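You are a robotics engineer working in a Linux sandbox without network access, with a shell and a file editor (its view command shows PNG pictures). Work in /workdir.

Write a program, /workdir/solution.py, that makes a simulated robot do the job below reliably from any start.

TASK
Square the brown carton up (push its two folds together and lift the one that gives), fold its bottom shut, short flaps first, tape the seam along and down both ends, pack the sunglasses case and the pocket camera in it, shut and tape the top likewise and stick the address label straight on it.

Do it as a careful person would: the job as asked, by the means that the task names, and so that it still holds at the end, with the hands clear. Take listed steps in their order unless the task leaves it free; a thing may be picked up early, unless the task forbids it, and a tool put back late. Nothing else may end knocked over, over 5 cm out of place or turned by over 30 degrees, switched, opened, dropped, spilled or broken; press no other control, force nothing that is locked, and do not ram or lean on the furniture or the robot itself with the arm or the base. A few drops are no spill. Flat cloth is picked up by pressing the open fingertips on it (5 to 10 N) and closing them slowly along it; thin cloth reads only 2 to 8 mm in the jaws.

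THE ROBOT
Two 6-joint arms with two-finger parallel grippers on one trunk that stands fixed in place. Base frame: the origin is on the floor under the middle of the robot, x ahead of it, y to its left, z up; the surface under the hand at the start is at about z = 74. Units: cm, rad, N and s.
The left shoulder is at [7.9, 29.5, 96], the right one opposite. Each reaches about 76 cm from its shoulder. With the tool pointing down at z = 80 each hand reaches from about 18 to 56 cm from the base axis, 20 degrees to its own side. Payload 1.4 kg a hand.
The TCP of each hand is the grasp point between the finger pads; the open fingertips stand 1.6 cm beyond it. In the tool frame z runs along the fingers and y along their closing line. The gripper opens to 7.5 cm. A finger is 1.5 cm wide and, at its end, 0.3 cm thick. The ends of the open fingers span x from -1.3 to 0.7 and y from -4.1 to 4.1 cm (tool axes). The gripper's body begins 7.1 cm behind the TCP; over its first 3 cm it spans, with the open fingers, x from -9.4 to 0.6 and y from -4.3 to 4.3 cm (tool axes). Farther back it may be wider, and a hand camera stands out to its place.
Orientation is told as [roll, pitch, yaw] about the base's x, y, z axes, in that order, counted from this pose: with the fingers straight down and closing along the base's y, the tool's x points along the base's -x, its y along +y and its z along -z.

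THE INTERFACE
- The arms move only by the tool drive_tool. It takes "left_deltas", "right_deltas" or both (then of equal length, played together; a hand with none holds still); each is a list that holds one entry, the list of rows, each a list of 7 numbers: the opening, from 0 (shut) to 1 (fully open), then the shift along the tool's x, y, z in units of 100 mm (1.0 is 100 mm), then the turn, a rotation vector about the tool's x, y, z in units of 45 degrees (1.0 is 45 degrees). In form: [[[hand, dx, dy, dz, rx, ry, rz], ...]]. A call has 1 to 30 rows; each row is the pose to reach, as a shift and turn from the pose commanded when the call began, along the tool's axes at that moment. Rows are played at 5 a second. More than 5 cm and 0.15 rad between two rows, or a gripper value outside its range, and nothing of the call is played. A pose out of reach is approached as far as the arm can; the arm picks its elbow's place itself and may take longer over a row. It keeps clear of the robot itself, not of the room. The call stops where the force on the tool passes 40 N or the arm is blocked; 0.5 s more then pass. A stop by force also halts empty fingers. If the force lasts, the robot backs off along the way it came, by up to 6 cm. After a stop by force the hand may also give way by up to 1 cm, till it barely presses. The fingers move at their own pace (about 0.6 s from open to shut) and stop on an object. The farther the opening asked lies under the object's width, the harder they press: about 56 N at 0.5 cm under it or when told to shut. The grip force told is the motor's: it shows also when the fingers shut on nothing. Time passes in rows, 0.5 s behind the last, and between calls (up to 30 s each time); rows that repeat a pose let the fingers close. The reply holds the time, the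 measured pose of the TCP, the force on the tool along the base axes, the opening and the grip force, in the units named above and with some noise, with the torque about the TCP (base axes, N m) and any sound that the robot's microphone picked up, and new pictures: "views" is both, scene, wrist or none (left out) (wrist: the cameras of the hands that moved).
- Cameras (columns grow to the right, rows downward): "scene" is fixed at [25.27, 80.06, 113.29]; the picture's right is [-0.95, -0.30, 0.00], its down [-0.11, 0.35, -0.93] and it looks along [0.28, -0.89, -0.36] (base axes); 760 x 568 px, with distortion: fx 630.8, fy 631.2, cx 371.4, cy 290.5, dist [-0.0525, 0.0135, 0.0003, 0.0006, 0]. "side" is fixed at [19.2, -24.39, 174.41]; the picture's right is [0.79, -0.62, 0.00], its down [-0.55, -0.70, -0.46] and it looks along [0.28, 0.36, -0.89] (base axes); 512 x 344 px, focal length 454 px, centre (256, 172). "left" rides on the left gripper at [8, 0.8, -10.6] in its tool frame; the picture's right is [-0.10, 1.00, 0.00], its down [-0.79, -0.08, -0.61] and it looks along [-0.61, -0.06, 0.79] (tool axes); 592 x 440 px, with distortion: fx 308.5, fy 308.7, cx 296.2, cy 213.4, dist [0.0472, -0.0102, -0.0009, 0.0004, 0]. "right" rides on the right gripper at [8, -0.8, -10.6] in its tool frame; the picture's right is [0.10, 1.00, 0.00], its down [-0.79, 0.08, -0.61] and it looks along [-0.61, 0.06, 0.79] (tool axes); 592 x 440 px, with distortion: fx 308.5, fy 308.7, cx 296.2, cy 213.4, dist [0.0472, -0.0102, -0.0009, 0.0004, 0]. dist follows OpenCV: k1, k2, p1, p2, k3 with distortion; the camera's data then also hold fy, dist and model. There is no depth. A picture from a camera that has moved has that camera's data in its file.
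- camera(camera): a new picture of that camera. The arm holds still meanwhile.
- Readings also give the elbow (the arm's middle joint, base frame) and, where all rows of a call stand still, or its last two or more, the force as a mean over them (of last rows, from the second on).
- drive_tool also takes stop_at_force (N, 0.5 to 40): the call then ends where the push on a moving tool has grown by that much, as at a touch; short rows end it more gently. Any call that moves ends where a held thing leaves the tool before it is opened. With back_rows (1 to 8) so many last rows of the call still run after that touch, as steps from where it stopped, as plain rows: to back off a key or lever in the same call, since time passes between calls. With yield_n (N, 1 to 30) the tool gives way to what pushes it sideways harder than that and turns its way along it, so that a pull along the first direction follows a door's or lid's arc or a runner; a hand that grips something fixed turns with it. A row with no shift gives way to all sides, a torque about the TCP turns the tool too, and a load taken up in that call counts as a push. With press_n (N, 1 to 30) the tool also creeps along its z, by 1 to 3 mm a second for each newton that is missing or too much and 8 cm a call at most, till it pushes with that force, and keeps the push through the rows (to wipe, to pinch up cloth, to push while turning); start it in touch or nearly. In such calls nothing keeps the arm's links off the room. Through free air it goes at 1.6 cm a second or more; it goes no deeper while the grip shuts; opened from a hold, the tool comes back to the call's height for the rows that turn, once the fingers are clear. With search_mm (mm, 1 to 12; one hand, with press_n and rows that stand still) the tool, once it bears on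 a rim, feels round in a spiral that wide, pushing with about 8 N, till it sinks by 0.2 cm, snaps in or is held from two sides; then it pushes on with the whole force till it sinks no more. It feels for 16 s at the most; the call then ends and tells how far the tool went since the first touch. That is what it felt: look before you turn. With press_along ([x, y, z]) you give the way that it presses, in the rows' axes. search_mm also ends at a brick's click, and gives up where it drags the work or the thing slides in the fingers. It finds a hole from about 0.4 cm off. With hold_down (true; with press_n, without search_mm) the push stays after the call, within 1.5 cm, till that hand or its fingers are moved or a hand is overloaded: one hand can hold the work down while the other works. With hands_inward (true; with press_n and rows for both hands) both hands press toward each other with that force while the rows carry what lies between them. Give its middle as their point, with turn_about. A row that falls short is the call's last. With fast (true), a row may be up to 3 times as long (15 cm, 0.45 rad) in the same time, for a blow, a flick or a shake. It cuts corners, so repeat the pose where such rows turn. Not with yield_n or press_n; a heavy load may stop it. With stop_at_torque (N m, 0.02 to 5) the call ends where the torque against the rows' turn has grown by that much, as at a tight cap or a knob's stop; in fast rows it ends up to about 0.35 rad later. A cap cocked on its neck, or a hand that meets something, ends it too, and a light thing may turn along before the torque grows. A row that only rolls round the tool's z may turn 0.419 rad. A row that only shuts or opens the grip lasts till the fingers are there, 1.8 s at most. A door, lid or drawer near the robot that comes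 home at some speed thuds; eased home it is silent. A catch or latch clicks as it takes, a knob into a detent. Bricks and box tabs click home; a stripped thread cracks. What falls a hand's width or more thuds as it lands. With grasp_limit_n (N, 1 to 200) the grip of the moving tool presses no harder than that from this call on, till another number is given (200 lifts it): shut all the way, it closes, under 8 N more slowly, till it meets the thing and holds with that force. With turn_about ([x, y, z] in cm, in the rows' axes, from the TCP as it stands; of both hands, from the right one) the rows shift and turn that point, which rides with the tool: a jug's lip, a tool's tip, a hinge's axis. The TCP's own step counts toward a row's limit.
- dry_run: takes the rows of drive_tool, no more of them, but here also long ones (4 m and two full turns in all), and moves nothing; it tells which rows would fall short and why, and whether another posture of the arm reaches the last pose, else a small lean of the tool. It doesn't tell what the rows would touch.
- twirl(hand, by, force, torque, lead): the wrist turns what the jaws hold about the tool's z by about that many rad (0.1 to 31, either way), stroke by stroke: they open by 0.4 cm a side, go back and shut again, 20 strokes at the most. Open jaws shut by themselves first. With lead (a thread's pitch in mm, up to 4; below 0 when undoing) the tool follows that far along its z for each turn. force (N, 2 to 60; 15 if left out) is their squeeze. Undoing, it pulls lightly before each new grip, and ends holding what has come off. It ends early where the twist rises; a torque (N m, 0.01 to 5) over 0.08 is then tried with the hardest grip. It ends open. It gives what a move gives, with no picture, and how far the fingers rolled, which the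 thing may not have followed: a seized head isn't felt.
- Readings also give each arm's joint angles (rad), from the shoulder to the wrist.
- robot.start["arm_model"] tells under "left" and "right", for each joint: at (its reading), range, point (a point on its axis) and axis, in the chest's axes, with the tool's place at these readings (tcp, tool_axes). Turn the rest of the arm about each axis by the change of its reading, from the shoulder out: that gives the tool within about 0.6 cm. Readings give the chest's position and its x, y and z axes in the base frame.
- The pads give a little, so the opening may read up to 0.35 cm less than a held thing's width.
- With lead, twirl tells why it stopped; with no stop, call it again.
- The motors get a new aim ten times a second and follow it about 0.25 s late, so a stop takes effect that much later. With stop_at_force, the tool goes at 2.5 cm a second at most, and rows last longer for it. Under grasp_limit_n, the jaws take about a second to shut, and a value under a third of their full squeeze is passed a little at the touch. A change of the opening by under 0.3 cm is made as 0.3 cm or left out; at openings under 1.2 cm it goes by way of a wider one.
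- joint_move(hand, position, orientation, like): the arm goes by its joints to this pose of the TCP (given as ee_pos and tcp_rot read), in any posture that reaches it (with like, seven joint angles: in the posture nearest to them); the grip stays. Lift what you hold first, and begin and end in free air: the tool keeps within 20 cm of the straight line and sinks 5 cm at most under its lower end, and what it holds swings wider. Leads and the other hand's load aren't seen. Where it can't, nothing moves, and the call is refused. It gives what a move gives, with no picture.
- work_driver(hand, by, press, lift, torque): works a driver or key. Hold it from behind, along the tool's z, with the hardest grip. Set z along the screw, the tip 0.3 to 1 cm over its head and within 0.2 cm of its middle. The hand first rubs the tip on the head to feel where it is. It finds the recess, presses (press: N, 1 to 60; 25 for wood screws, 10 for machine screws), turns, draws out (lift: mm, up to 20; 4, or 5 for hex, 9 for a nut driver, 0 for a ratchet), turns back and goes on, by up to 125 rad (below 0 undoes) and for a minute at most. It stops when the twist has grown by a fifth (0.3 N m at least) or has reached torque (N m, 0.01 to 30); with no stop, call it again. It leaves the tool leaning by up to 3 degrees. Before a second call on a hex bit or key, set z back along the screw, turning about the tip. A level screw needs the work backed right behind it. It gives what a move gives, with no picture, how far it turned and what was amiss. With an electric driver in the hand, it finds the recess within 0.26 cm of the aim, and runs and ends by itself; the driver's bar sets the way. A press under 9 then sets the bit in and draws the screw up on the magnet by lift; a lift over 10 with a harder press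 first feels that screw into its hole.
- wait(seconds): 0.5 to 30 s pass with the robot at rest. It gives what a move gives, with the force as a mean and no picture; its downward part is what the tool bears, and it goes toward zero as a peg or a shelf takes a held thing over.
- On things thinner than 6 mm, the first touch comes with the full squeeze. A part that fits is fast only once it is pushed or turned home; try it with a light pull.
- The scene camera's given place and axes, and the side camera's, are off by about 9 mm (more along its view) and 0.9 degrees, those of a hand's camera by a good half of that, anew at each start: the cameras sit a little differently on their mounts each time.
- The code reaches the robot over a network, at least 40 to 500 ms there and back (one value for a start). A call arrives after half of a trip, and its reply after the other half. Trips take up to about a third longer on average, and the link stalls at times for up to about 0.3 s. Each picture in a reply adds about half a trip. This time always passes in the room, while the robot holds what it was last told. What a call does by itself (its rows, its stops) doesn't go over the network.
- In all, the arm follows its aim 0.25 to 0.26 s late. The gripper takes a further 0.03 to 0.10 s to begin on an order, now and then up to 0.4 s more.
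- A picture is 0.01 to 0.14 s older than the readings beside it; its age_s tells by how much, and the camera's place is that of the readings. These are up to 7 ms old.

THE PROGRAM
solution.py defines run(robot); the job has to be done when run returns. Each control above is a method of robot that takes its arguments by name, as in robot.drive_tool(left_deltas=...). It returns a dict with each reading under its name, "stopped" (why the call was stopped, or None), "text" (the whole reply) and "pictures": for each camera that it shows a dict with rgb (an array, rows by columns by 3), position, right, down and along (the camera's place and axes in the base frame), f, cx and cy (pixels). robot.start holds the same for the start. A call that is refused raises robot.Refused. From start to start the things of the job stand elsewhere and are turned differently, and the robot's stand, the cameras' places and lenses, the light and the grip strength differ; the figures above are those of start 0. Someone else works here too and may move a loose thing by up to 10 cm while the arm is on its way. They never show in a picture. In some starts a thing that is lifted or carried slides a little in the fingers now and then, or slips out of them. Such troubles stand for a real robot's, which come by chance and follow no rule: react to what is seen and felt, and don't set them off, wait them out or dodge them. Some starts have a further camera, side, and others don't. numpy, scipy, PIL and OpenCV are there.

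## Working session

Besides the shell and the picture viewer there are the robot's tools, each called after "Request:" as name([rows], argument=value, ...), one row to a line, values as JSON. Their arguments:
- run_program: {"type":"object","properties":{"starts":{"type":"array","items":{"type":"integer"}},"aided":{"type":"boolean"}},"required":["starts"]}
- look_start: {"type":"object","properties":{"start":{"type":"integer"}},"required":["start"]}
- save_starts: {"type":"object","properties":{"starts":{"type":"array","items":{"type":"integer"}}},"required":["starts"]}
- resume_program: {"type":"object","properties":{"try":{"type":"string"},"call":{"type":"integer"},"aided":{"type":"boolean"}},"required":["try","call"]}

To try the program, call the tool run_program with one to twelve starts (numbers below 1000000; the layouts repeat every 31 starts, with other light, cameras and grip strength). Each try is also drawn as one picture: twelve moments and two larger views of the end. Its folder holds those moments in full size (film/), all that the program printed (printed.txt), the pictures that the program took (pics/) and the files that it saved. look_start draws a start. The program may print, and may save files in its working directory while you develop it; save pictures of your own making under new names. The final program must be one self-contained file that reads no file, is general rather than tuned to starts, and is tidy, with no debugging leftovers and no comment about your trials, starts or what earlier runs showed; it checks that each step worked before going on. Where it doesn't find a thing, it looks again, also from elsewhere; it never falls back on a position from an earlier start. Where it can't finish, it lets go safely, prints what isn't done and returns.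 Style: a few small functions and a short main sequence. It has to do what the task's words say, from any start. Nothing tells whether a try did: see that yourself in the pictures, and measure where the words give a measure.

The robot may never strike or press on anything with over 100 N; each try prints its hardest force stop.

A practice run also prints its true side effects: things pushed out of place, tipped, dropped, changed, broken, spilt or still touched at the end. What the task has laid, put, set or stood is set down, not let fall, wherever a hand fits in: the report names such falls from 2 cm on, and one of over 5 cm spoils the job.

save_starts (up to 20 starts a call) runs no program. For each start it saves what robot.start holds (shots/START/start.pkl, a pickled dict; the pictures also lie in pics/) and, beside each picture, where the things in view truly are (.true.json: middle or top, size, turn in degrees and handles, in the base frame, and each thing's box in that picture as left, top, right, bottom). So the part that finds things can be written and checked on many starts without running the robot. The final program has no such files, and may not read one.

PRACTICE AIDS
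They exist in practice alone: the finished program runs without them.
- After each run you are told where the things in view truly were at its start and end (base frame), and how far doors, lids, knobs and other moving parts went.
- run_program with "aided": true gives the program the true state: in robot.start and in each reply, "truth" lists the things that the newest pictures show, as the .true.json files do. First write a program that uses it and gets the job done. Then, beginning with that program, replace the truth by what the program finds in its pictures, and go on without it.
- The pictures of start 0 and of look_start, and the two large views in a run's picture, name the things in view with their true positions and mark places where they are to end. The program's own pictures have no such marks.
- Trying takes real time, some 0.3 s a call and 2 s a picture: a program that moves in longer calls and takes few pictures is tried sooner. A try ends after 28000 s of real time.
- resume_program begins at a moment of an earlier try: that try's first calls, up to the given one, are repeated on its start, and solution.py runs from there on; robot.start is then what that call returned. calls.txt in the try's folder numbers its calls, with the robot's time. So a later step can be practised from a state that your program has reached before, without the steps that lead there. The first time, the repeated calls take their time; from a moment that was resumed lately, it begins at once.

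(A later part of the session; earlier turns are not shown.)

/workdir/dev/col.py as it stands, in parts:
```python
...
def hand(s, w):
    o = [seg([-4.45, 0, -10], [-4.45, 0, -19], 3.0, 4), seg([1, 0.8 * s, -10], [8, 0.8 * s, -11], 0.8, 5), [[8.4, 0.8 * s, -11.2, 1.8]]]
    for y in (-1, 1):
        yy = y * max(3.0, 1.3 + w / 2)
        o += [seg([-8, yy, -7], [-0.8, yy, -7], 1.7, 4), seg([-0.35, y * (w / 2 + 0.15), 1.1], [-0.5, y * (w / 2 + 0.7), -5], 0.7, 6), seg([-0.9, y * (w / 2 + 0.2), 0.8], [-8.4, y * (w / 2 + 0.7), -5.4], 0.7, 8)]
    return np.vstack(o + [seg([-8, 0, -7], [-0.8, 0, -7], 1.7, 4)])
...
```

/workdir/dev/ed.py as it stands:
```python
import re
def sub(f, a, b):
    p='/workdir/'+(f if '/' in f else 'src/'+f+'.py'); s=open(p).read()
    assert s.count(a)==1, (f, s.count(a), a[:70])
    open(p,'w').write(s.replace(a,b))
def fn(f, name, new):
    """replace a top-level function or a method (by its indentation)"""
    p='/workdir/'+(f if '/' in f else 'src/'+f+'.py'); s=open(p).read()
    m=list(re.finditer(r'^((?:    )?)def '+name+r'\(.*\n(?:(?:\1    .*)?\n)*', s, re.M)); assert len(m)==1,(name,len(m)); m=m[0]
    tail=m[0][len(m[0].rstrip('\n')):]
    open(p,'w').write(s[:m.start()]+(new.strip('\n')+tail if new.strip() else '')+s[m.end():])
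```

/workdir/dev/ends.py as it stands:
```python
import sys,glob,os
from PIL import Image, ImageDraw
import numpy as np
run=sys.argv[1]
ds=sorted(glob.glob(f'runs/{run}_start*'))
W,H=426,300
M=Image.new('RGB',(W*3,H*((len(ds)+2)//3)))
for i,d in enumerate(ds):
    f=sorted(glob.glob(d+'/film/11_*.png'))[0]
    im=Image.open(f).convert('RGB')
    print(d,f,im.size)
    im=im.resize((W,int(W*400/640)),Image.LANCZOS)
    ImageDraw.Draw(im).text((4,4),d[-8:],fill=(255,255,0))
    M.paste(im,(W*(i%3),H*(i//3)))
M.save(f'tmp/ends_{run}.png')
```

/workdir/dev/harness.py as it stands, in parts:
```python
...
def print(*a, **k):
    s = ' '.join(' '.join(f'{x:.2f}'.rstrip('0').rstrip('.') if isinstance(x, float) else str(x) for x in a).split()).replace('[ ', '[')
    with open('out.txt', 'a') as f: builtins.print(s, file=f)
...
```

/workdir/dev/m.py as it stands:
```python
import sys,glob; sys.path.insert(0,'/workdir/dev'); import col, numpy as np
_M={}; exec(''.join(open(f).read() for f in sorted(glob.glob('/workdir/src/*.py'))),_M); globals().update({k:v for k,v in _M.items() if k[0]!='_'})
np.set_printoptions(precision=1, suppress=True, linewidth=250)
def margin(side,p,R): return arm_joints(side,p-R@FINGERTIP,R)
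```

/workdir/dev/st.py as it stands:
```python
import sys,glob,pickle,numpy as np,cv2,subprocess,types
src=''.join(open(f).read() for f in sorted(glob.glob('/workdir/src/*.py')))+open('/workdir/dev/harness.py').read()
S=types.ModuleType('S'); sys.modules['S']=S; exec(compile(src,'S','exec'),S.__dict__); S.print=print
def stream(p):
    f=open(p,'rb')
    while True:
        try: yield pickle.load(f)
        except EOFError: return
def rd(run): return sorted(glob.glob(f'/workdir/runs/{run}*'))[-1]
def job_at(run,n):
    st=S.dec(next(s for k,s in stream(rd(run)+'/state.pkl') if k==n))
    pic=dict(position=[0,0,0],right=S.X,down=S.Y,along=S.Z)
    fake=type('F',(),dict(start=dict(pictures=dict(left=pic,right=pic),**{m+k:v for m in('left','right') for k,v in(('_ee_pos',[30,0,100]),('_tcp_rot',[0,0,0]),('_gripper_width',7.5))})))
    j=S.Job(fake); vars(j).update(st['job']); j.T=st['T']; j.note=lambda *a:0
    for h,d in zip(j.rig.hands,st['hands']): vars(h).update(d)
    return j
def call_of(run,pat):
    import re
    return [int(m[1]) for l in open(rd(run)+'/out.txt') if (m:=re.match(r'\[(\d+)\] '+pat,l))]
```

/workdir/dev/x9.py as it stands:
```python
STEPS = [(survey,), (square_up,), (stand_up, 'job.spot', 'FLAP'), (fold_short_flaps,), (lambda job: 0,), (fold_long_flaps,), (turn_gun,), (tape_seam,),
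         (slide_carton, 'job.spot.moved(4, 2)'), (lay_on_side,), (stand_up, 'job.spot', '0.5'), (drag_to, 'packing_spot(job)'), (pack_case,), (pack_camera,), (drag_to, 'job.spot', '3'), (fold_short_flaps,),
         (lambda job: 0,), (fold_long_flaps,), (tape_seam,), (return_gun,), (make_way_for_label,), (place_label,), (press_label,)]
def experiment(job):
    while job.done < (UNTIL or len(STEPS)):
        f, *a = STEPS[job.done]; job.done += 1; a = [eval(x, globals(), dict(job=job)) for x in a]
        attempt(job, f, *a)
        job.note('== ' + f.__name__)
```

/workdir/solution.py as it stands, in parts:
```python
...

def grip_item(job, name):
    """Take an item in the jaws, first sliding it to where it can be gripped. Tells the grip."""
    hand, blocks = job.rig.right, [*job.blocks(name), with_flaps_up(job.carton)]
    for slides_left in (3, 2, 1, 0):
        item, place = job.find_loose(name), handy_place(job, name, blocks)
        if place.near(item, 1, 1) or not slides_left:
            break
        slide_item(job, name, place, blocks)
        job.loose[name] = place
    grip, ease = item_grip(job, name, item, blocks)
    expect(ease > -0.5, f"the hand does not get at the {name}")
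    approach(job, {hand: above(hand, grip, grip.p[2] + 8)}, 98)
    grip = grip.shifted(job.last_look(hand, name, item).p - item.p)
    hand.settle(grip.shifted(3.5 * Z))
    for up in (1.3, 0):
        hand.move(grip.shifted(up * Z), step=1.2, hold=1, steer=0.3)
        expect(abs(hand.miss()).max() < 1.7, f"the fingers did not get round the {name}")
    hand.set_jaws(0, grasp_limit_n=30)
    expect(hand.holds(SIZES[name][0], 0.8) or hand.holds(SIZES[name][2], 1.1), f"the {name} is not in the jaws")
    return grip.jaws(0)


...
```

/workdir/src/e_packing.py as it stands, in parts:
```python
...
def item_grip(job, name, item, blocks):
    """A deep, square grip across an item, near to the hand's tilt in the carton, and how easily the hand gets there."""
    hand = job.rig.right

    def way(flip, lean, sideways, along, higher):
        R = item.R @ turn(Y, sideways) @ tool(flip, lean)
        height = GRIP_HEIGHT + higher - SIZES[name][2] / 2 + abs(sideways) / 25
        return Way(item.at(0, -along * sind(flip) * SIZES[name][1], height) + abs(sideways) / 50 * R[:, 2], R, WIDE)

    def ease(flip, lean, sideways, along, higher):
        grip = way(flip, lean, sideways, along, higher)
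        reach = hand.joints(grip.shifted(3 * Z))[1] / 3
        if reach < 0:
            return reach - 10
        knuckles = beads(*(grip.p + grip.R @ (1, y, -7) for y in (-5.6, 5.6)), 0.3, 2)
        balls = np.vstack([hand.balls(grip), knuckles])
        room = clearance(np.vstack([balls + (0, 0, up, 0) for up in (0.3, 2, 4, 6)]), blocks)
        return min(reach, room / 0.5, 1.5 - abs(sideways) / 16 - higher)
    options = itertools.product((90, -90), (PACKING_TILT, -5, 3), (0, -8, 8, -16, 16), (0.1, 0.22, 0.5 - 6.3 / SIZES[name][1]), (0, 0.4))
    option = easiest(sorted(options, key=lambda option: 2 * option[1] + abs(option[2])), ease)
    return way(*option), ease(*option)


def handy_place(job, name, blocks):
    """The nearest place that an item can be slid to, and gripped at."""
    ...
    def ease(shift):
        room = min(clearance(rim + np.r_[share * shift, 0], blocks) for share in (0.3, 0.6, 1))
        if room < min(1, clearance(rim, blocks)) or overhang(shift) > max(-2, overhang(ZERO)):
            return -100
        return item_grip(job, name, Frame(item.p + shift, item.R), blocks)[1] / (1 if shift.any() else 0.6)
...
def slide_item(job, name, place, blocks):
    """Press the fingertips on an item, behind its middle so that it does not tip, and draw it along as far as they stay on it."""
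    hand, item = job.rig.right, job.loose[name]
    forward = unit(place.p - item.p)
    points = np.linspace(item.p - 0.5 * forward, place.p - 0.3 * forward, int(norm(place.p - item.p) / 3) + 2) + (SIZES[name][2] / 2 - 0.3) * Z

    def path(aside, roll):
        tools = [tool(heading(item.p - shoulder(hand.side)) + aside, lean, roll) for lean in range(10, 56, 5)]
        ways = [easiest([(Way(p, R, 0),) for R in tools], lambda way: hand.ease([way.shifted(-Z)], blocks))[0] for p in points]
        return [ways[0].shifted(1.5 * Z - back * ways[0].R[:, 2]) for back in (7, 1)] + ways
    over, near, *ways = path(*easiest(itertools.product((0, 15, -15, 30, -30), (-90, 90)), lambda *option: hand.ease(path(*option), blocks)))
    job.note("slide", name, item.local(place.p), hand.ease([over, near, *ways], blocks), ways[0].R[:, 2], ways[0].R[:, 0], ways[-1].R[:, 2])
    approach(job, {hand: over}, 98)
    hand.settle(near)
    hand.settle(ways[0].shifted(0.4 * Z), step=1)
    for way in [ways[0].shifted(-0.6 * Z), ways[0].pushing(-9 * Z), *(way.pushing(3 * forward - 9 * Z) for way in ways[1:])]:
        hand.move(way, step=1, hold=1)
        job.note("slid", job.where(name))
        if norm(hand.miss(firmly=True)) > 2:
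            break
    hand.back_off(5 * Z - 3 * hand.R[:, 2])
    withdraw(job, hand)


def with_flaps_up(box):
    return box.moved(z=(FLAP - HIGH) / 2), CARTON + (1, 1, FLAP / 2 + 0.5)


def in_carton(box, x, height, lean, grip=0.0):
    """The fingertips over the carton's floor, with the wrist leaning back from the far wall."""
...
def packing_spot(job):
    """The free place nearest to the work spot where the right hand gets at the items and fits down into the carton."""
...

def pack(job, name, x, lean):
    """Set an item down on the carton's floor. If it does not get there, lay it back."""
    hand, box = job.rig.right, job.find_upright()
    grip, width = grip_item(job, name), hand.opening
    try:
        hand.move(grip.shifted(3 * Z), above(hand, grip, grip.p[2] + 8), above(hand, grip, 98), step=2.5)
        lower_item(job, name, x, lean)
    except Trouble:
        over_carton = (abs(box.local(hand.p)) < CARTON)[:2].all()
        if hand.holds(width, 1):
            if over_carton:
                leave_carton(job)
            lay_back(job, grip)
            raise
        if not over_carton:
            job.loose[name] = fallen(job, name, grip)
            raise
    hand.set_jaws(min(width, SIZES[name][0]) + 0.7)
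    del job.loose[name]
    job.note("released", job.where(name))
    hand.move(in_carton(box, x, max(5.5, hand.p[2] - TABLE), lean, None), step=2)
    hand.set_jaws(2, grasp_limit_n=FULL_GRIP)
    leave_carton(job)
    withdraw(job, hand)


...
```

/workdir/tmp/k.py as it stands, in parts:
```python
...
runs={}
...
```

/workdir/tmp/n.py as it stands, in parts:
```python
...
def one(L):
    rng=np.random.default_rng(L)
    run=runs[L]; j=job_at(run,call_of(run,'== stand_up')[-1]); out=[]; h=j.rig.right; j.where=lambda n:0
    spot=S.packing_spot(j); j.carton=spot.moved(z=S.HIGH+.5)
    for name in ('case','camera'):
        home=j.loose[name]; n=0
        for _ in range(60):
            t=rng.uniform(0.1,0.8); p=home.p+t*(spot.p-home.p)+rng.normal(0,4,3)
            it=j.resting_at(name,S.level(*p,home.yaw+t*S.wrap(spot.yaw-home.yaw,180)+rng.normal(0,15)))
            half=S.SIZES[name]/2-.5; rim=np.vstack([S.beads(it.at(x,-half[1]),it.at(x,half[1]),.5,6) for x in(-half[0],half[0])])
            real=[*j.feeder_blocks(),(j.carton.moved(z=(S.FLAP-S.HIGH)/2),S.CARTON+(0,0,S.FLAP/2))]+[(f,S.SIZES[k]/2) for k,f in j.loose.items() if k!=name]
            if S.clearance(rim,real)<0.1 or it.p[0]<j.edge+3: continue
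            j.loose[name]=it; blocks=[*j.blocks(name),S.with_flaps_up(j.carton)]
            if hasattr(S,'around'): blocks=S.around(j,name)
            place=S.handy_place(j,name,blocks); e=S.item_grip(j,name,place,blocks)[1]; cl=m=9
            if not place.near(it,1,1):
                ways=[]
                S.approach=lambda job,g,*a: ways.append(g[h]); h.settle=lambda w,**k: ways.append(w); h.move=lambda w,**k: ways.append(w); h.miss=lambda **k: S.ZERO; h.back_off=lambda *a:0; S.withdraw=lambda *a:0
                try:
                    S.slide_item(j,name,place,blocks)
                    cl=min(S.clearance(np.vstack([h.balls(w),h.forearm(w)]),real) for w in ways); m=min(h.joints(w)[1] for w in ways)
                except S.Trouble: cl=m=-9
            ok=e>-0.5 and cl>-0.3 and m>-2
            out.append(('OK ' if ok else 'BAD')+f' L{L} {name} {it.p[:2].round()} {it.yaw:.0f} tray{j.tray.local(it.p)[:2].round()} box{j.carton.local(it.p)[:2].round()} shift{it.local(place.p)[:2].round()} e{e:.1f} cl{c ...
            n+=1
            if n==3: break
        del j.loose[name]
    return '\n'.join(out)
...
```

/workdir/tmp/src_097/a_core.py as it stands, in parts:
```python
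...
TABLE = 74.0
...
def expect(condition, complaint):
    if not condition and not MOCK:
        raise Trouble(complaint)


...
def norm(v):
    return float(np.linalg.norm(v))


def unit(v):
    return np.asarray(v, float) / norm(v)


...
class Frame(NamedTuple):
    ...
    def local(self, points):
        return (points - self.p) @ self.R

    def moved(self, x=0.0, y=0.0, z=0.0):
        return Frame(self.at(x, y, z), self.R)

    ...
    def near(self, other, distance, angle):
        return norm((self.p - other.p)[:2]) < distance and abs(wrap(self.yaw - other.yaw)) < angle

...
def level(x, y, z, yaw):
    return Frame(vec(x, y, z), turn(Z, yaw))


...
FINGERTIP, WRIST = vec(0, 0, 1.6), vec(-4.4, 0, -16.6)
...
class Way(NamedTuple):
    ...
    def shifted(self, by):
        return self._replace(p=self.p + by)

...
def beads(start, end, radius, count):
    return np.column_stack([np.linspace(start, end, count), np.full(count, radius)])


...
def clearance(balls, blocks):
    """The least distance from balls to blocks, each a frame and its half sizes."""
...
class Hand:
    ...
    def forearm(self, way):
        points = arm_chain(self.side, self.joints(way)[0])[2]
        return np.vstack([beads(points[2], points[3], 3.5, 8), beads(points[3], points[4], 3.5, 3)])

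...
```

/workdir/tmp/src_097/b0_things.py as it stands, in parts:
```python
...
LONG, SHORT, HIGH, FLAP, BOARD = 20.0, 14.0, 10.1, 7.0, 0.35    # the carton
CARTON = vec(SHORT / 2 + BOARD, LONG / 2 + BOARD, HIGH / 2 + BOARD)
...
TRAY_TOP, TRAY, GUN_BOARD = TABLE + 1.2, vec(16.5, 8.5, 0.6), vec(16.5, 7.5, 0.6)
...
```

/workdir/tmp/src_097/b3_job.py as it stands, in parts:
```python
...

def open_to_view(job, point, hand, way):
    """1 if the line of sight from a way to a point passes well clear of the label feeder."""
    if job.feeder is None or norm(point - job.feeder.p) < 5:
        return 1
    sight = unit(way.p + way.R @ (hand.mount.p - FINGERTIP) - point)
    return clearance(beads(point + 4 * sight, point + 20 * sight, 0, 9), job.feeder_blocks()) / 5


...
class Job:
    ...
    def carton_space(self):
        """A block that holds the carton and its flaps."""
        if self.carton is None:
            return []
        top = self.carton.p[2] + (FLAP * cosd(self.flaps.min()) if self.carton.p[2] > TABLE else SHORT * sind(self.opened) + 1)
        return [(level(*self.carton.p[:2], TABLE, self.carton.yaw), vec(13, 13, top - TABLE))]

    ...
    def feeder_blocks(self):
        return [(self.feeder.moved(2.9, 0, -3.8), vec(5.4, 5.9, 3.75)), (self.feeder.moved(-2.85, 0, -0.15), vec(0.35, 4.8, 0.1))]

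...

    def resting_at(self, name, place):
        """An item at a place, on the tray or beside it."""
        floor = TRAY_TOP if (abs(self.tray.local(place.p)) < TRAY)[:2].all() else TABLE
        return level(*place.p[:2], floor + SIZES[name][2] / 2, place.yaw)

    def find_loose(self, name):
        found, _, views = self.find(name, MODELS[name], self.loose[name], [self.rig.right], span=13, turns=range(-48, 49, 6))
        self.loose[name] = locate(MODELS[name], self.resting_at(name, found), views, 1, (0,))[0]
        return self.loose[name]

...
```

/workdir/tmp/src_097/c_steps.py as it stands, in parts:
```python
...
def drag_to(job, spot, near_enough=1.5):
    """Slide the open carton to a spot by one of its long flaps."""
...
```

```bash
cd /workdir; cat > tmp/o.py <<'EOF'
import sys; sys.path.insert(0,'/workdir/tmp')
from k import *
for L in (0,9,23):
    run=runs[L]; j=job_at(run,call_of(run,'== stand_up')[-1]); h=j.rig.right; j.where=lambda n:0
    spot=S.packing_spot(j); j.carton=spot.moved(z=S.HIGH+.5)
    for name,at in [('case',None),('camera',None)]+[('case',(67.1,0.7,76,193))]*(L==0):
        if at: j.loose[name]=S.level(*at)
        blocks=[*j.blocks(name),S.with_flaps_up(j.carton)]; it=j.loose[name]
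        place=S.handy_place(j,name,blocks)
        if not place.near(it,1,1):
            ways=[]
            S.approach=lambda job,g,*a: ways.append(g[h]); h.settle=lambda w,**k: ways.append(w); h.move=lambda w,**k: ways.append(w); h.miss=lambda **k: S.ZERO; h.back_off=lambda *a:0; S.withdraw=lambda *a:0
            try:
                S.slide_item(j,name,place,blocks)
                print(L,name,it.local(place.p),round(h.ease(ways,blocks),2),round(min(S.clearance(h.forearm(w),blocks) for w in ways),1),ways[0].R[:,2],ways[0].R[:,0],ways[-1].R[:,2])
            except S.Trouble as e: print(L,e)
        del j.loose[name]
EOF
OMP_NUM_THREADS=1 python3 tmp/o.py; grep -h "\] slide " runs/0[89]*/out.txt | cut -c1-90
```

```text
0 case [0. 6. 0.] 1.0 8.9 [ 0.3  0.  -0.9] [-0.  1. -0.] [ 0.3  0.  -0.9]
0 camera [12.5  6.   0. ] 0.94 5.8 [ 0.7  0.4 -0.6] [-0.5  0.9 -0. ] [ 0.3  0.2 -0.9]
0 case [10.  0.  0.] -5.1 -2.4 [ 0.8 -0.  -0.6] [ 0.1  1.  -0. ] [ 0.2 -0.  -1. ]
9 camera [5. 0. 0.] 1.0 10.6 [ 0.4  0.  -0.9] [-0.  1. -0.] [ 0.3  0.  -1. ]
23 case [ 0. -6.  0.] 1.0 10.1 [ 0.2  0.  -1. ] [-0.2  1.  -0. ] [ 0.2  0.  -1. ]
23 camera [ 7.5 -3.   0. ] 1.0 9.9 [ 0.4  0.1 -0.9] [-0.2  1.  -0. ] [ 0.2  0.  -1. ]
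[494] slide case [-5. -0. 0.] 0.83 [0.8 0.1 -0.6] [0.2 -1. -0. ] [0.2 0. -1. ] C[48.2,13.9
[549] slide camera [0. -3. 0.] 1 [0.3 0.1 -0.9] [-0.9 -0.4 -0.3] [0.2 0.1 -1. ] C[48.0,13.
[541] slide camera [7.5 -0. 0. ] 1 [0.5 0.3 -0.8] [-0.5 0.9 -0. ] [0.2 0.1 -1. ] C[43.4,8.
[509] slide case [5. 6. 0.] 1 [0.4 0.1 -0.9] [-0.3 1. -0. ] [0.3 0.1 -1. ] C[43.7,8.4,79.2
[564] slide camera [12.5 6. 0. ] 1 [0.7 0.4 -0.6] [-0.5 0.9 -0. ] [0.3 0.2 -0.9] C[43.9,8.
[685] slide case [-5. -0. 0.] 0.12 [0.5 0.4 -0.8] [0.6 -0.8 -0. ] [0.1 0.1 -1. ] C[43.3,18
[698] slide case [-2.5 0. 0. ] 1 [0.5 0.2 -0.8] [-0.8 -0.3 -0.6] [0.2 0.1 -1. ] C[43.3,18.
[711] slide case [-2.5 -0. 0. ] 1 [0.7 0.3 -0.7] [-0.7 -0.3 -0.7] [0.3 0.1 -0.9] C[43.3,18
[745] slide case [-2.5 0. 0. ] 1 [0.6 0.2 -0.8] [-0.7 -0.3 -0.6] [0.2 0.1 -1. ] C[43.3,18.
[757] slide case [-5. -0. 0.] 0.71 [0.4 0.2 -0.9] [0.4 -0.9 -0. ] [0.2 0.1 -1. ] C[43.3,18
[804] slide case [-2.5 -0. 0. ] 1 [0.5 0.2 -0.9] [-0.8 -0.4 -0.5] [0.2 0.1 -1. ] C[43.5,19
[663] slide camera [5. -0. 0.] 1 [0.4 0. -0.9] [-0. 1. -0.] [0.3 0. -1. ] C[42.3,4.3,79.2]
[676] slide camera [2.5 0. 0. ] 1 [0.3 0. -0.9] [-0.1 1. -0. ] [0.3 0. -1. ] C[42.3,4.3,79
[499] slide case [-0. 6. 0.] 0.98 [0.4 0.4 -0.8] [-0.6 -0.6 -0.6] [0.4 0.4 -0.8] C[43.7,8.
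[519] slide case [5. -0. 0.] 1 [0.5 0.2 -0.8] [-0.7 -0.3 -0.6] [0.3 0.1 -0.9] C[43.7,8.9,7
[538] slide case [-5. -3. 0.] 1 [0.2 0. -1. ] [-0.2 1. -0. ] [0.3 0.1 -0.9] C[43.7,8.9,79.
[562] slide case [2.5 3. 0. ] 1 [0.4 0.1 -0.9] [-0.2 1. -0. ] [0.3 0.1 -0.9] C[43.7,8.9,79
[666] slide camera [12.5 6. 0. ] 0.87 [0.7 0.4 -0.6] [-0.5 -0.3 -0.8] [0.3 0.2 -0.9] C[43.
[701] slide camera [12.5 6. 0. ] 0.85 [0.7 0.4 -0.6] [-0.5 0.9 -0. ] [0.2 0.1 -1. ] C[43.7
[723] slide camera [-2.5 -0. 0. ] 1 [0.3 0. -1. ] [-0.2 1. -0. ] [0.3 0.1 -0.9] C[43.7,8.9
[506] slide case [-0. 6. 0.] 1 [0.3 0. -0.9] [-0. 1. -0.] [0.3 0. -0.9] C[42.8,8.9,79.2]y-
[523] slide case [5. -0. 0.] 1 [0.6 0.1 -0.8] [-0.8 -0.1 -0.6] [0.3 0. -0.9] C[42.8,8.9,79
[583] slide camera [10. 6. 0.] 0.92 [0.7 0.4 -0.6] [-0.5 -0.3 -0.8] [0.4 0.2 -0.9] C[42.8,
[619] slide camera [12.5 6. 0. ] 0.88 [0.7 0.4 -0.6] [-0.5 0.9 -0. ] [0.2 0.1 -1. ] C[42.8
[644] slide camera [-2.5 0. 0. ] 1 [0.2 0.1 -1. ] [-0.4 0.9 -0. ] [0.3 0.1 -0.9] C[42.8,8.
```

```bash
cd /workdir; python3 - <<'EOF'
import sys; sys.path.insert(0,'dev')
from ed import *
sub('e_packing','''    def path(aside, roll):
        tools =''','''    def ease(ways):
        return min(hand.ease(ways, blocks), *(clearance(hand.forearm(way), blocks) for way in ways))

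    def path(aside, roll):
        tools =''')
sub('e_packing','lambda way: hand.ease([way.shifted(-Z)], blocks))[0]','lambda way: ease([way.shifted(-Z)]))[0]')
sub('e_packing','''lambda *option: hand.ease(path(*option), blocks)))
''','''lambda *option: ease(path(*option))))
    expect(ease([over, near, *ways]) > -1.2, f"the hand does not get at the {name}")
''')
sub('b3_job','''    """1 if the line of sight from a way to a point passes well clear of the label feeder."""
    if job.feeder is None or norm(point - job.feeder.p) < 5:
        return 1
    sight = unit(way.p + way.R @ (hand.mount.p - FINGERTIP) - point)
    return clearance(beads(point + 4 * sight, point + 20 * sight, 0, 9), job.feeder_blocks()) / 5
''','''    """1 if the line of sight from a way to a point passes well clear of the label feeder and the carton."""
    if job.feeder is None or norm(point - job.feeder.p) < 5:
        return 1
    sight = unit(way.p + way.R @ (hand.mount.p - FINGERTIP) - point)
    line = beads(point + 4 * sight, point + 20 * sight, 0, 9)
    past_carton = clearance(line, job.carton_space()) if norm((point - job.carton.p)[:2]) > 16 else 1
    return min(clearance(line, job.feeder_blocks()) / 5, past_carton)
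''')
EOF
OMP_NUM_THREADS=1 python3 tmp/o.py;  OMP_NUM_THREADS=1 python3 tmp/n.py | tr -s ' ' > tmp/n1.txt; grep -c OK tmp/n1.txt; grep BAD tmp/n1.txt
```

```text
0 case [0. 6. 0.] 1.0 8.9 [ 0.3  0.  -0.9] [-0.  1. -0.] [ 0.3  0.  -0.9]
0 camera [12.5  6.   0. ] 0.94 5.8 [ 0.7  0.4 -0.6] [-0.5  0.9 -0. ] [ 0.3  0.2 -0.9]
0 the hand does not get at the case
9 camera [5. 0. 0.] 1.0 10.6 [ 0.4  0.  -0.9] [-0.  1. -0.] [ 0.3  0.  -1. ]
23 case [ 0. -6.  0.] 1.0 10.1 [ 0.2  0.  -1. ] [-0.2  1.  -0. ] [ 0.2  0.  -1. ]
23 camera [ 7.5 -3.   0. ] 1.0 9.9 [ 0.4  0.1 -0.9] [-0.2  1.  -0. ] [ 0.2  0.  -1. ]
142
BAD L0 case [57. 1.] -155 tray[ 1. -16.] box[ 13. -15.] shift[0. 0.] e-1.4 cl9.0 m9
BAD L0 case [50. 8.] -133 tray[ 6. -23.] box[12. -5.] shift[0. 6.] e-5.4 cl-9.0 m-9
BAD L0 case [60. -8.] -177 tray[-2. -7.] box[ 11. -23.] shift[3. 3.] e-3.0 cl0.4 m8
BAD L0 camera [54. 1.] -157 tray[ 3. -16.] box[ 11. -13.] shift[-2. -0.] e-1.8 cl0.6 m6
BAD L0 camera [59. 2.] 170 tray[ -1. -17.] box[ 16. -14.] shift[3. 3.] e-10.4 cl0.3 m-1
BAD L0 camera [56. 1.] -131 tray[ 1. -16.] box[ 13. -14.] shift[0. 0.] e-3.8 cl9.0 m9
BAD L5 case [ 43. -17.] -159 tray[ 0. -3.] box[ -5. -20.] shift[-5. 0.] e1.1 cl-0.7 m44
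BAD L9 case [ 52. -25.] -176 tray[ 1. -1.] box[ -1. -29.] shift[-5. 3.] e1.1 cl-0.7 m23
BAD L22 case [ 37. -24.] -159 tray[ 0. -2.] box[-13. -20.] shift[-5. -0.] e1.1 cl-0.6 m24
BAD L23 case [51. -8.] 174 tray[ -1. -10.] box[ 5. -18.] shift[-3. 0.] e1.0 cl-0.6 m18
BAD L23 case [51. -8.] -138 tray[ -1. -10.] box[ 5. -18.] shift[0. 9.] e1.0 cl-9.0 m-9
BAD L23 case [50. -9.] -144 tray[ 0. -9.] box[ 3. -19.] shift[-3. 6.] e1.0 cl-0.6 m13
BAD L23 camera [47. -8.] -175 tray[ 3. -11.] box[ 2. -16.] shift[-8. -0.] e1.0 cl-9.0 m-9
BAD L24 camera [ 41. -16.] -152 tray[ -1. -10.] box[ -5. -16.] shift[-5. 3.] e1.0 cl-9.0 m-9
```

```bash
cd /workdir; python3 - <<'EOF'
import sys; sys.path.insert(0,'dev')
from ed import *
sub('b3_job','clearance(line, job.carton_space()) if norm((point - job.carton.p)[:2]) > 16 else 1','clearance(line, [with_flaps_up(job.carton)]) if norm((point - job.carton.p)[:2]) > 12 else 1')
sub('e_packing','''def with_flaps_up(box):
    return box.moved(z=(FLAP - HIGH) / 2), CARTON + (1, 1, FLAP / 2 + 0.5)


''','')
sub('b3_job','''def open_to_view(''','''def with_flaps_up(box):
    return box.moved(z=(FLAP - HIGH) / 2), CARTON + (1, 1, FLAP / 2 + 0.5)


def open_to_view(''')
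EOF
cp -r src tmp/src_098a
python3 - <<'EOF'
import sys; sys.path.insert(0,'dev')
from ed import *
sub('e_packing','''    hand = job.rig.right
    grips = [item_grip(job, name, handy_place(job, name, blocks), blocks)[0]
             for name, blocks in (("case", job.blocks("case")), ("camera", job.blocks("case", "camera")))]
''','''    hand = job.rig.right
    grips = [item_grip(job, name, handy_place(job, name, blocks), blocks)[0]
             for name, blocks in (("case", job.blocks("case")), ("camera", job.blocks("case", "camera"))) if name in job.loose]
''')
EOF
sed -e 's/            j.loose\[name\]=it; blocks=/            j.loose[name]=it; sp=S.packing_spot(j); j.carton=sp.moved(z=S.HIGH+.5); real[2]=(j.carton.moved(z=(S.FLAP-S.HIGH)\/2),real[2][1]); blocks=/' -e 's/            n+=1/            n+=1; out[-1]+=f" spot{(sp.p-spot.p)[:2]}{sp.yaw-spot.yaw:.0f}"; j.carton=spot.moved(z=S.HIGH+.5)/' tmp/n.py > tmp/p.py;  OMP_NUM_THREADS=1 python3 tmp/p.py | tr -s ' ' > tmp/n2.txt; grep -c OK tmp/n2.txt; grep BAD tmp/n2.txt
```

```text
149
BAD L0 case [57. 1.] -155 tray[ 1. -16.] box[ 13. -15.] shift[0. 0.] e-1.4 cl9.0 m9 spot[0. 0.]0
BAD L0 case [50. 8.] -133 tray[ 6. -23.] box[12. -5.] shift[0. 6.] e-5.4 cl-9.0 m-9 spot[0. 0.]0
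BAD L0 case [60. -8.] -177 tray[-2. -7.] box[ 11. -23.] shift[3. 3.] e-3.0 cl0.4 m8 spot[0. 0.]0
BAD L0 camera [59. 2.] 170 tray[ -1. -17.] box[ 16. -14.] shift[3. 3.] e-10.4 cl0.3 m-1 spot[0. 0.]0
BAD L5 case [ 43. -17.] -159 tray[ 0. -3.] box[ -7. -26.] shift[-2. -3.] e1.4 cl-0.7 m44 spot[-2. 6.]0
BAD L9 case [ 52. -25.] -176 tray[ 1. -1.] box[ -1. -29.] shift[-5. 3.] e1.1 cl-0.7 m23 spot[0. 0.]0
BAD L22 case [ 37. -24.] -159 tray[ 0. -2.] box[-13. -20.] shift[-5. -0.] e1.1 cl-0.6 m24 spot[0. 0.]0
```

```bash
cd /workdir; python3 - <<'EOF'
import sys; sys.path.insert(0,'dev')
from ed import *
sub('b3_job','''    def resting_at(self, name, place):
        """An item at a place, on the tray or beside it."""
        floor = TRAY_TOP if (abs(self.tray.local(place.p)) < TRAY)[:2].all() else TABLE
''','''    def over_tray(self, place):
        return (abs(self.tray.local(place.p)) < TRAY)[:2].all()

    def resting_at(self, name, place):
        """An item at a place, on the tray or beside it."""
        floor = TRAY_TOP if self.over_tray(place) else TABLE
''')
sub('e_packing','''def pack(job, name, x, lean):
    """Set an item down on the carton's floor. If it does not get there, lay it back."""
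''','''def make_way_for_item(job, name):
    """Move the carton out of the way of an item that has come to lie beside the tray."""
    if not job.over_tray(job.loose[name]):
        job.find_loose(name)
        drag_to(job, packing_spot(job))


def pack(job, name, x, lean):
    """Set an item down on the carton's floor. If it does not get there, lay it back."""
    make_way_for_item(job, name)
''')
EOF
sed -i 's/; it=j.loose\[name\]$/; it=j.loose[name]; blocks=[b for b in blocks if S.clearance(np.r_[it.p,0][None],[b])>0]/' tmp/o.py; OMP_NUM_THREADS=1 python3 tmp/o.py
```

```text
0 case [0. 6. 0.] 1.0 8.9 [ 0.3  0.  -0.9] [-0.  1. -0.] [ 0.3  0.  -0.9]
0 camera [12.5  6.   0. ] 0.94 5.8 [ 0.7  0.4 -0.6] [-0.5  0.9 -0. ] [ 0.3  0.2 -0.9]
0 case [ 7.5 -3.   0. ] 1.0 1.7 [ 0.7  0.1 -0.7] [-0.2  1.  -0. ] [ 0.4  0.1 -0.9]
9 camera [5. 0. 0.] 1.0 10.6 [ 0.4  0.  -0.9] [-0.  1. -0.] [ 0.3  0.  -1. ]
23 case [ 0. -6.  0.] 1.0 10.1 [ 0.2  0.  -1. ] [-0.2  1.  -0. ] [ 0.2  0.  -1. ]
23 camera [ 7.5 -3.   0. ] 1.0 9.9 [ 0.4  0.1 -0.9] [-0.2  1.  -0. ] [ 0.2  0.  -1. ]
```

```bash
cd /workdir; python3 - <<'EOF'
import sys; sys.path.insert(0,'dev')
from ed import *
sub('e_packing','''def grip_item(job, name):
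''','''def blocks_round(job, name):
    """What the hand has to keep clear of at an item. A block that the item lies in was guessed too large."""
    middle = np.array([[*job.loose[name].p, 0]])
    return [block for block in (*job.blocks(name), with_flaps_up(job.carton)) if clearance(middle, [block]) > 0]


def grip_item(job, name):
''')
sub('e_packing','''    hand, blocks = job.rig.right, [*job.blocks(name), with_flaps_up(job.carton)]
    for slides_left in (3, 2, 1, 0):
        item, place = job.find_loose(name), handy_place(job, name, blocks)
''','''    hand = job.rig.right
    for slides_left in (3, 2, 1, 0):
        item, blocks = job.find_loose(name), blocks_round(job, name)
        place = handy_place(job, name, blocks)
''')
EOF
grep -n "^def block" src/*.py; cat dev/mock; dev/mk x9.py; timeout 500 dev/mock 2>&1 | tail -5 | cut -c1-300; tail -3 out.txt | cut -c1-400; dev/final; cp solution.py tmp/solution_098.py
```

```text
src/b2_models.py:5:def block(colour, frame, xs, ys, zs):
src/e_packing.py:100:def blocks_round(job, name):
#!/usr/bin/env python3
# mock [layouts]: plays solution.py on an ideal robot; reports the worst reach margin and gaps per step
import sys,os,pickle,builtins,glob,json,inspect
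import numpy as np
sys.path.insert(0,'/workdir/dev'); import col
os.makedirs('/workdir/tmp/dry',exist_ok=True); os.chdir('/workdir/tmp/dry')
M={}; exec(compile(open('/workdir/solution.py').read(),'sol','exec'),M); M['MOCK']=True; M['RESUME']=None; M['print']=lambda *a,**k: print(*a) if 'Traceback' in str(a[0]) or 'File' in str(a[0]) else None
Z=M['Z']; vec=M['vec']; Frame=M['Frame']
class Mock:
    def __init__(s,n):
        s.start=pickle.load(open(f'/workdir/shots/{n}/start.pkl','rb')); S=col.scene(n); T=S['T']
        if 'blue tape gun' not in T:
            p=S['c']+S['Q']@[0,10,0]; T['blue tape gun']={'name':'blue tape gun','centre':[S['c'][0]+3,p[1]+abs(S['Q'][1,0])*12+11,78.1],'yaw':0}
        s.n=n; s.start['truth']=list(T.values()); s.r={k:v for k,v in s.start.items() if k!='truth'}; s.worst={}; s.S=S; s.calls=0; s.pushed={}; s.rows=0
        s.c={h:(np.array(s.r[h+'_ee_pos']),col.rpy2R(s.r[h+'_tcp_rot']),7.5) for h in col.HANDS}
    def low(s,kind,v,lim):
        if v<lim:
            st=[f for f in inspect.stack(0) if f.filename=='sol' and 'job' in f.frame.f_locals and f.function not in('call','approach','withdraw','step','run','experiment')]
            k=(st[0].function if st else '-',kind); 
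            if v<s.worst.get(k,(99,))[0]: s.worst[k]=(round(float(v),1),st[0].lineno if st else 0)
    def drive_tool(s,**kw):
        s.calls+=1; job=inspect.stack(0)[2].frame.f_locals['self'].job; rig=job.rig
        rows={h:kw[h+'_deltas'][0] for h in col.HANDS if h+'_deltas' in kw}; c0=dict(s.c); n=len(next(iter(rows.values()))); s.rows+=n+3
        for i in range(n):
            for h,rr in rows.items():
                p0,R0,_=c0[h]; s.c[h]=(p0+R0@np.array(rr[i][1:4])*10,R0@M['matrix'](np.array(rr[i][4:])*np.pi/4),round(rr[i][0]*7.5))
            if i%2 and i<n-1: continue
            A={}
            for h,H in zip(col.HANDS,rig.hands):
                A[h],m=col.arm(h,*s.c[h])
                if h in rows:
                    s.low(h[0]+'.reach',M['arm_joints'](H.side,*s.c[h][:2])[1],3)
                    N=A[h][np.linalg.norm(A[h][:,:3]-s.c[h][0],axis=1)<26]; s.low(h[0]+'.deck',M['clearance'](N,[M['DECK']]),0.5)
                    if not H.way.push.any() and not s.pushed.get(h):
                        B=A[h]
                        if h=='left' and np.linalg.norm(H.point)>10: B=np.vstack([B,col.put(col.GUN,s.c[h][0]+s.c[h][1]@H.point,s.c[h][1]@M['GUN_AXES'])]); A[h]=B
                        B=B[np.linalg.norm(B[:,:3]-s.c[h][0],axis=1)>(3+s.c[h][2]/3 if 'grasp_limit_n' not in kw else 9)]
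                        if job.leaflet and not H.load: s.low(h[0]+'.things',M['clearance'](B,job.blocks()),0)
                        N=B[np.linalg.norm(B[:,:3]-s.c[h][0],axis=1)<26]
                        s.low(h[0]+'.table',(B[:,2]-B[:,3]).min()-74,0.5)
                        s.low(h[0]+'.leaflet',M['clearance'](N,[(Frame(vec(max(62,s.S['c'][0]+17)+6.3,s.S['c'][1]-7,87),M['turn'](M['Y'],25)),vec(0.3,24,15))]),0.5)
            if len(rows)==2 or not any(H.way.push.any() for H in rig.hands) or 1:
                if not all(H.way.push.any() for H in rig.hands): s.low('arms',col.gap(A['left'],A['right']),1)
        for h,H in zip(col.HANDS,rig.hands):
            s.pushed[h]=H.way.push.any(); s.r[h+'_ee_pos']=list(H.way.p-H.way.R@H.point); s.r[h+'_tcp_rot']=list(col.R2rpy(H.way.R)); s.r[h+'_gripper_width']=H.way.grip
        s.r.update(stopped=None,text='',pictures={}); return dict(s.r)
    def wait(s,**kw): return dict(s.r,stopped=None,text='')
    def camera(s,camera): return dict(stopped=None,text='',pictures={camera:None})
EDGES=[29.3, 24, 22, 24, 29.3, 26, 28, 30, 35, 28, 34.3, 29.3, 28.3, 30, 29.3, 24, 27, 29, 29.5, 22, 26, 29.8, 18, 30.5, 23, 23, 19.5, 26, 26, 18, 30]
def find(job,what,model,guess,hands,*a,**k):
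    T=job.rig.T; lv=M['level']
    if job.leaflet is None: t=M['true_frame'](T,what); guess=lv(*t.p[:2],guess.p[2],t.yaw)
    if len(hands)==1:
        h,w=M['next_viewpoint'](job,hands,guess.p,[]); job.rig.travel({h:w,h.other:M['rest_way'](h.other,15)})
    job.rig.travel({h:M['rest_way'](h) for h in job.rig.hands})
    S=k.get('shapes',[()]); job.k=getattr(job,'k',0)+(len(S)>1)
    return guess,S[(0,0,2,-1)[min(job.k,3)] if len(S)>1 else -1],[]
def know(job):
    S=job.rig.robot.S; job.carton=M['level'](*S['c'][:2],74,S['yaw']); job.rig.travel({h:M['above'](h,h.way,103) for h in job.rig.hands}); return job.rig.robot.n
M['Job'].last_look=lambda *a:a[-1]; M['take_views']=lambda *a:[None]; M['TrueJob'].seen=lambda *a:None; M['fit']=lambda sc,g,*a:(g*0,[1]); M['locate']=lambda m,b,*a:(b,vec(0,88,88,53,53),1); Mock.Refused=KeyError
M['seam_gapes']=lambda *a:True; M['Job'].find=find; M['get_to_know_arms']=know; M['table_edge']=EDGES.__getitem__; M['Job'].find_hanging_label=lambda job,hand,guess:guess
def note(job,tag,*a):
    if tag in os.environ.get('TAGS','').split(): print(job.rig.robot.n,tag,*[round(float(x),1) if isinstance(x,float) else x for x in a],flush=True)
M['TrueJob'].note=note
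W={}
M["Rig"].T0=1
def one(n):
    m=Mock(n); M['run'](m); return n,m.worst,m.calls,m.rows
import multiprocessing as mp
for n,w,calls,rows in mp.Pool(os.cpu_count()).map(one,[int(a) for a in sys.argv[1:]] or range(31)):
    for k,v in w.items(): W.setdefault(k,[]).append((v[0],n,v[1]))
print('calls',calls,'seconds',rows/5)
for k,v in W.items(): v.sort(); print(*k,len(v),' '.join(f'{n}:{x}@{l}' for x,n,l in v[:5]))
lay_strip arms 6 7:0.7@1633 13:0.7@1633 30:0.7@1633 11:0.9@1633 26:0.9@1633
bend_flap r.reach 1 8:2.6@1265
fold_long_flaps r.reach 1 8:0.2@1365
square_up l.reach 1 11:-2.0@1195
meet_folds r.deck 1 19:0.5@1102
['brown carton', 'sunglasses case', 'brown carton inside', 'pocket camera', 'address label', 'brown carton left bottom flap', 'brown carton front bottom flap', 'lost property board', 'brown carton back bottom flap', 'brown carton right bottom flap', 'brown carton left wall', 'label feeder', 'brown carton back wall', 'brown carton right wall', 'brown carton left top flap', 'brown carton front top f
{'name': 'address label', 'centre': [48.8, -20.5, 82.7], 'size': [7.6, 11.4, 0.0], 'yaw': -75.0, 'tilt': 0, 'foot_top_z': [82.6, 82.8], 'box': [500, 327, 634, 405]}
unused in module {'weight'}
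undefined set()
2084 lines; longest 165
```

```bash
cd /workdir; python3 - <<'EOF'
import sys; sys.path.insert(0,'dev')
from ed import *
sub('e_packing','[block for block in (*job.blocks(name), with_flaps_up(job.carton)) if clearance(middle, [block]) > 0]','[thing for thing in (*job.blocks(name), with_flaps_up(job.carton)) if clearance(middle, [thing]) > 0]')
EOF
dev/final; cp solution.py tmp/solution_098.py; python3 dev/ends.py 097; OMP_NUM_THREADS=1 python3 dev/unfold.py 097 2>&1 | tail -3
```

```text
unused in module {'weight'}
undefined set()
2084 lines; longest 165
runs/097_start270 runs/097_start270/film/11_1909s.png (640, 400)
runs/097_start271 runs/097_start271/film/11_1847s.png (640, 400)
runs/097_start272 runs/097_start272/film/11_1885s.png (640, 400)
runs/097_start273 runs/097_start273/film/11_1510s.png (640, 400)
runs/097_start275 runs/097_start275/film/11_1508s.png (640, 400)
runs/097_start276 runs/097_start276/film/11_1991s.png (640, 400)
runs/097_start277 runs/097_start277/film/11_1940s.png (640, 400)
runs/097_start278 runs/097_start278/film/11_2062s.png (640, 400)
runs/097_start279 runs/097_start279/film/11_1433s.png (640, 400)
runs/097_start284 runs/097_start284/film/11_1514s.png (640, 400)
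runs/097_start288 runs/097_start288/film/11_1620s.png (640, 400)
runs/097_start310 runs/097_start310/film/11_1376s.png (640, 400)
    raise self._value
IndexError: list index out of range
```

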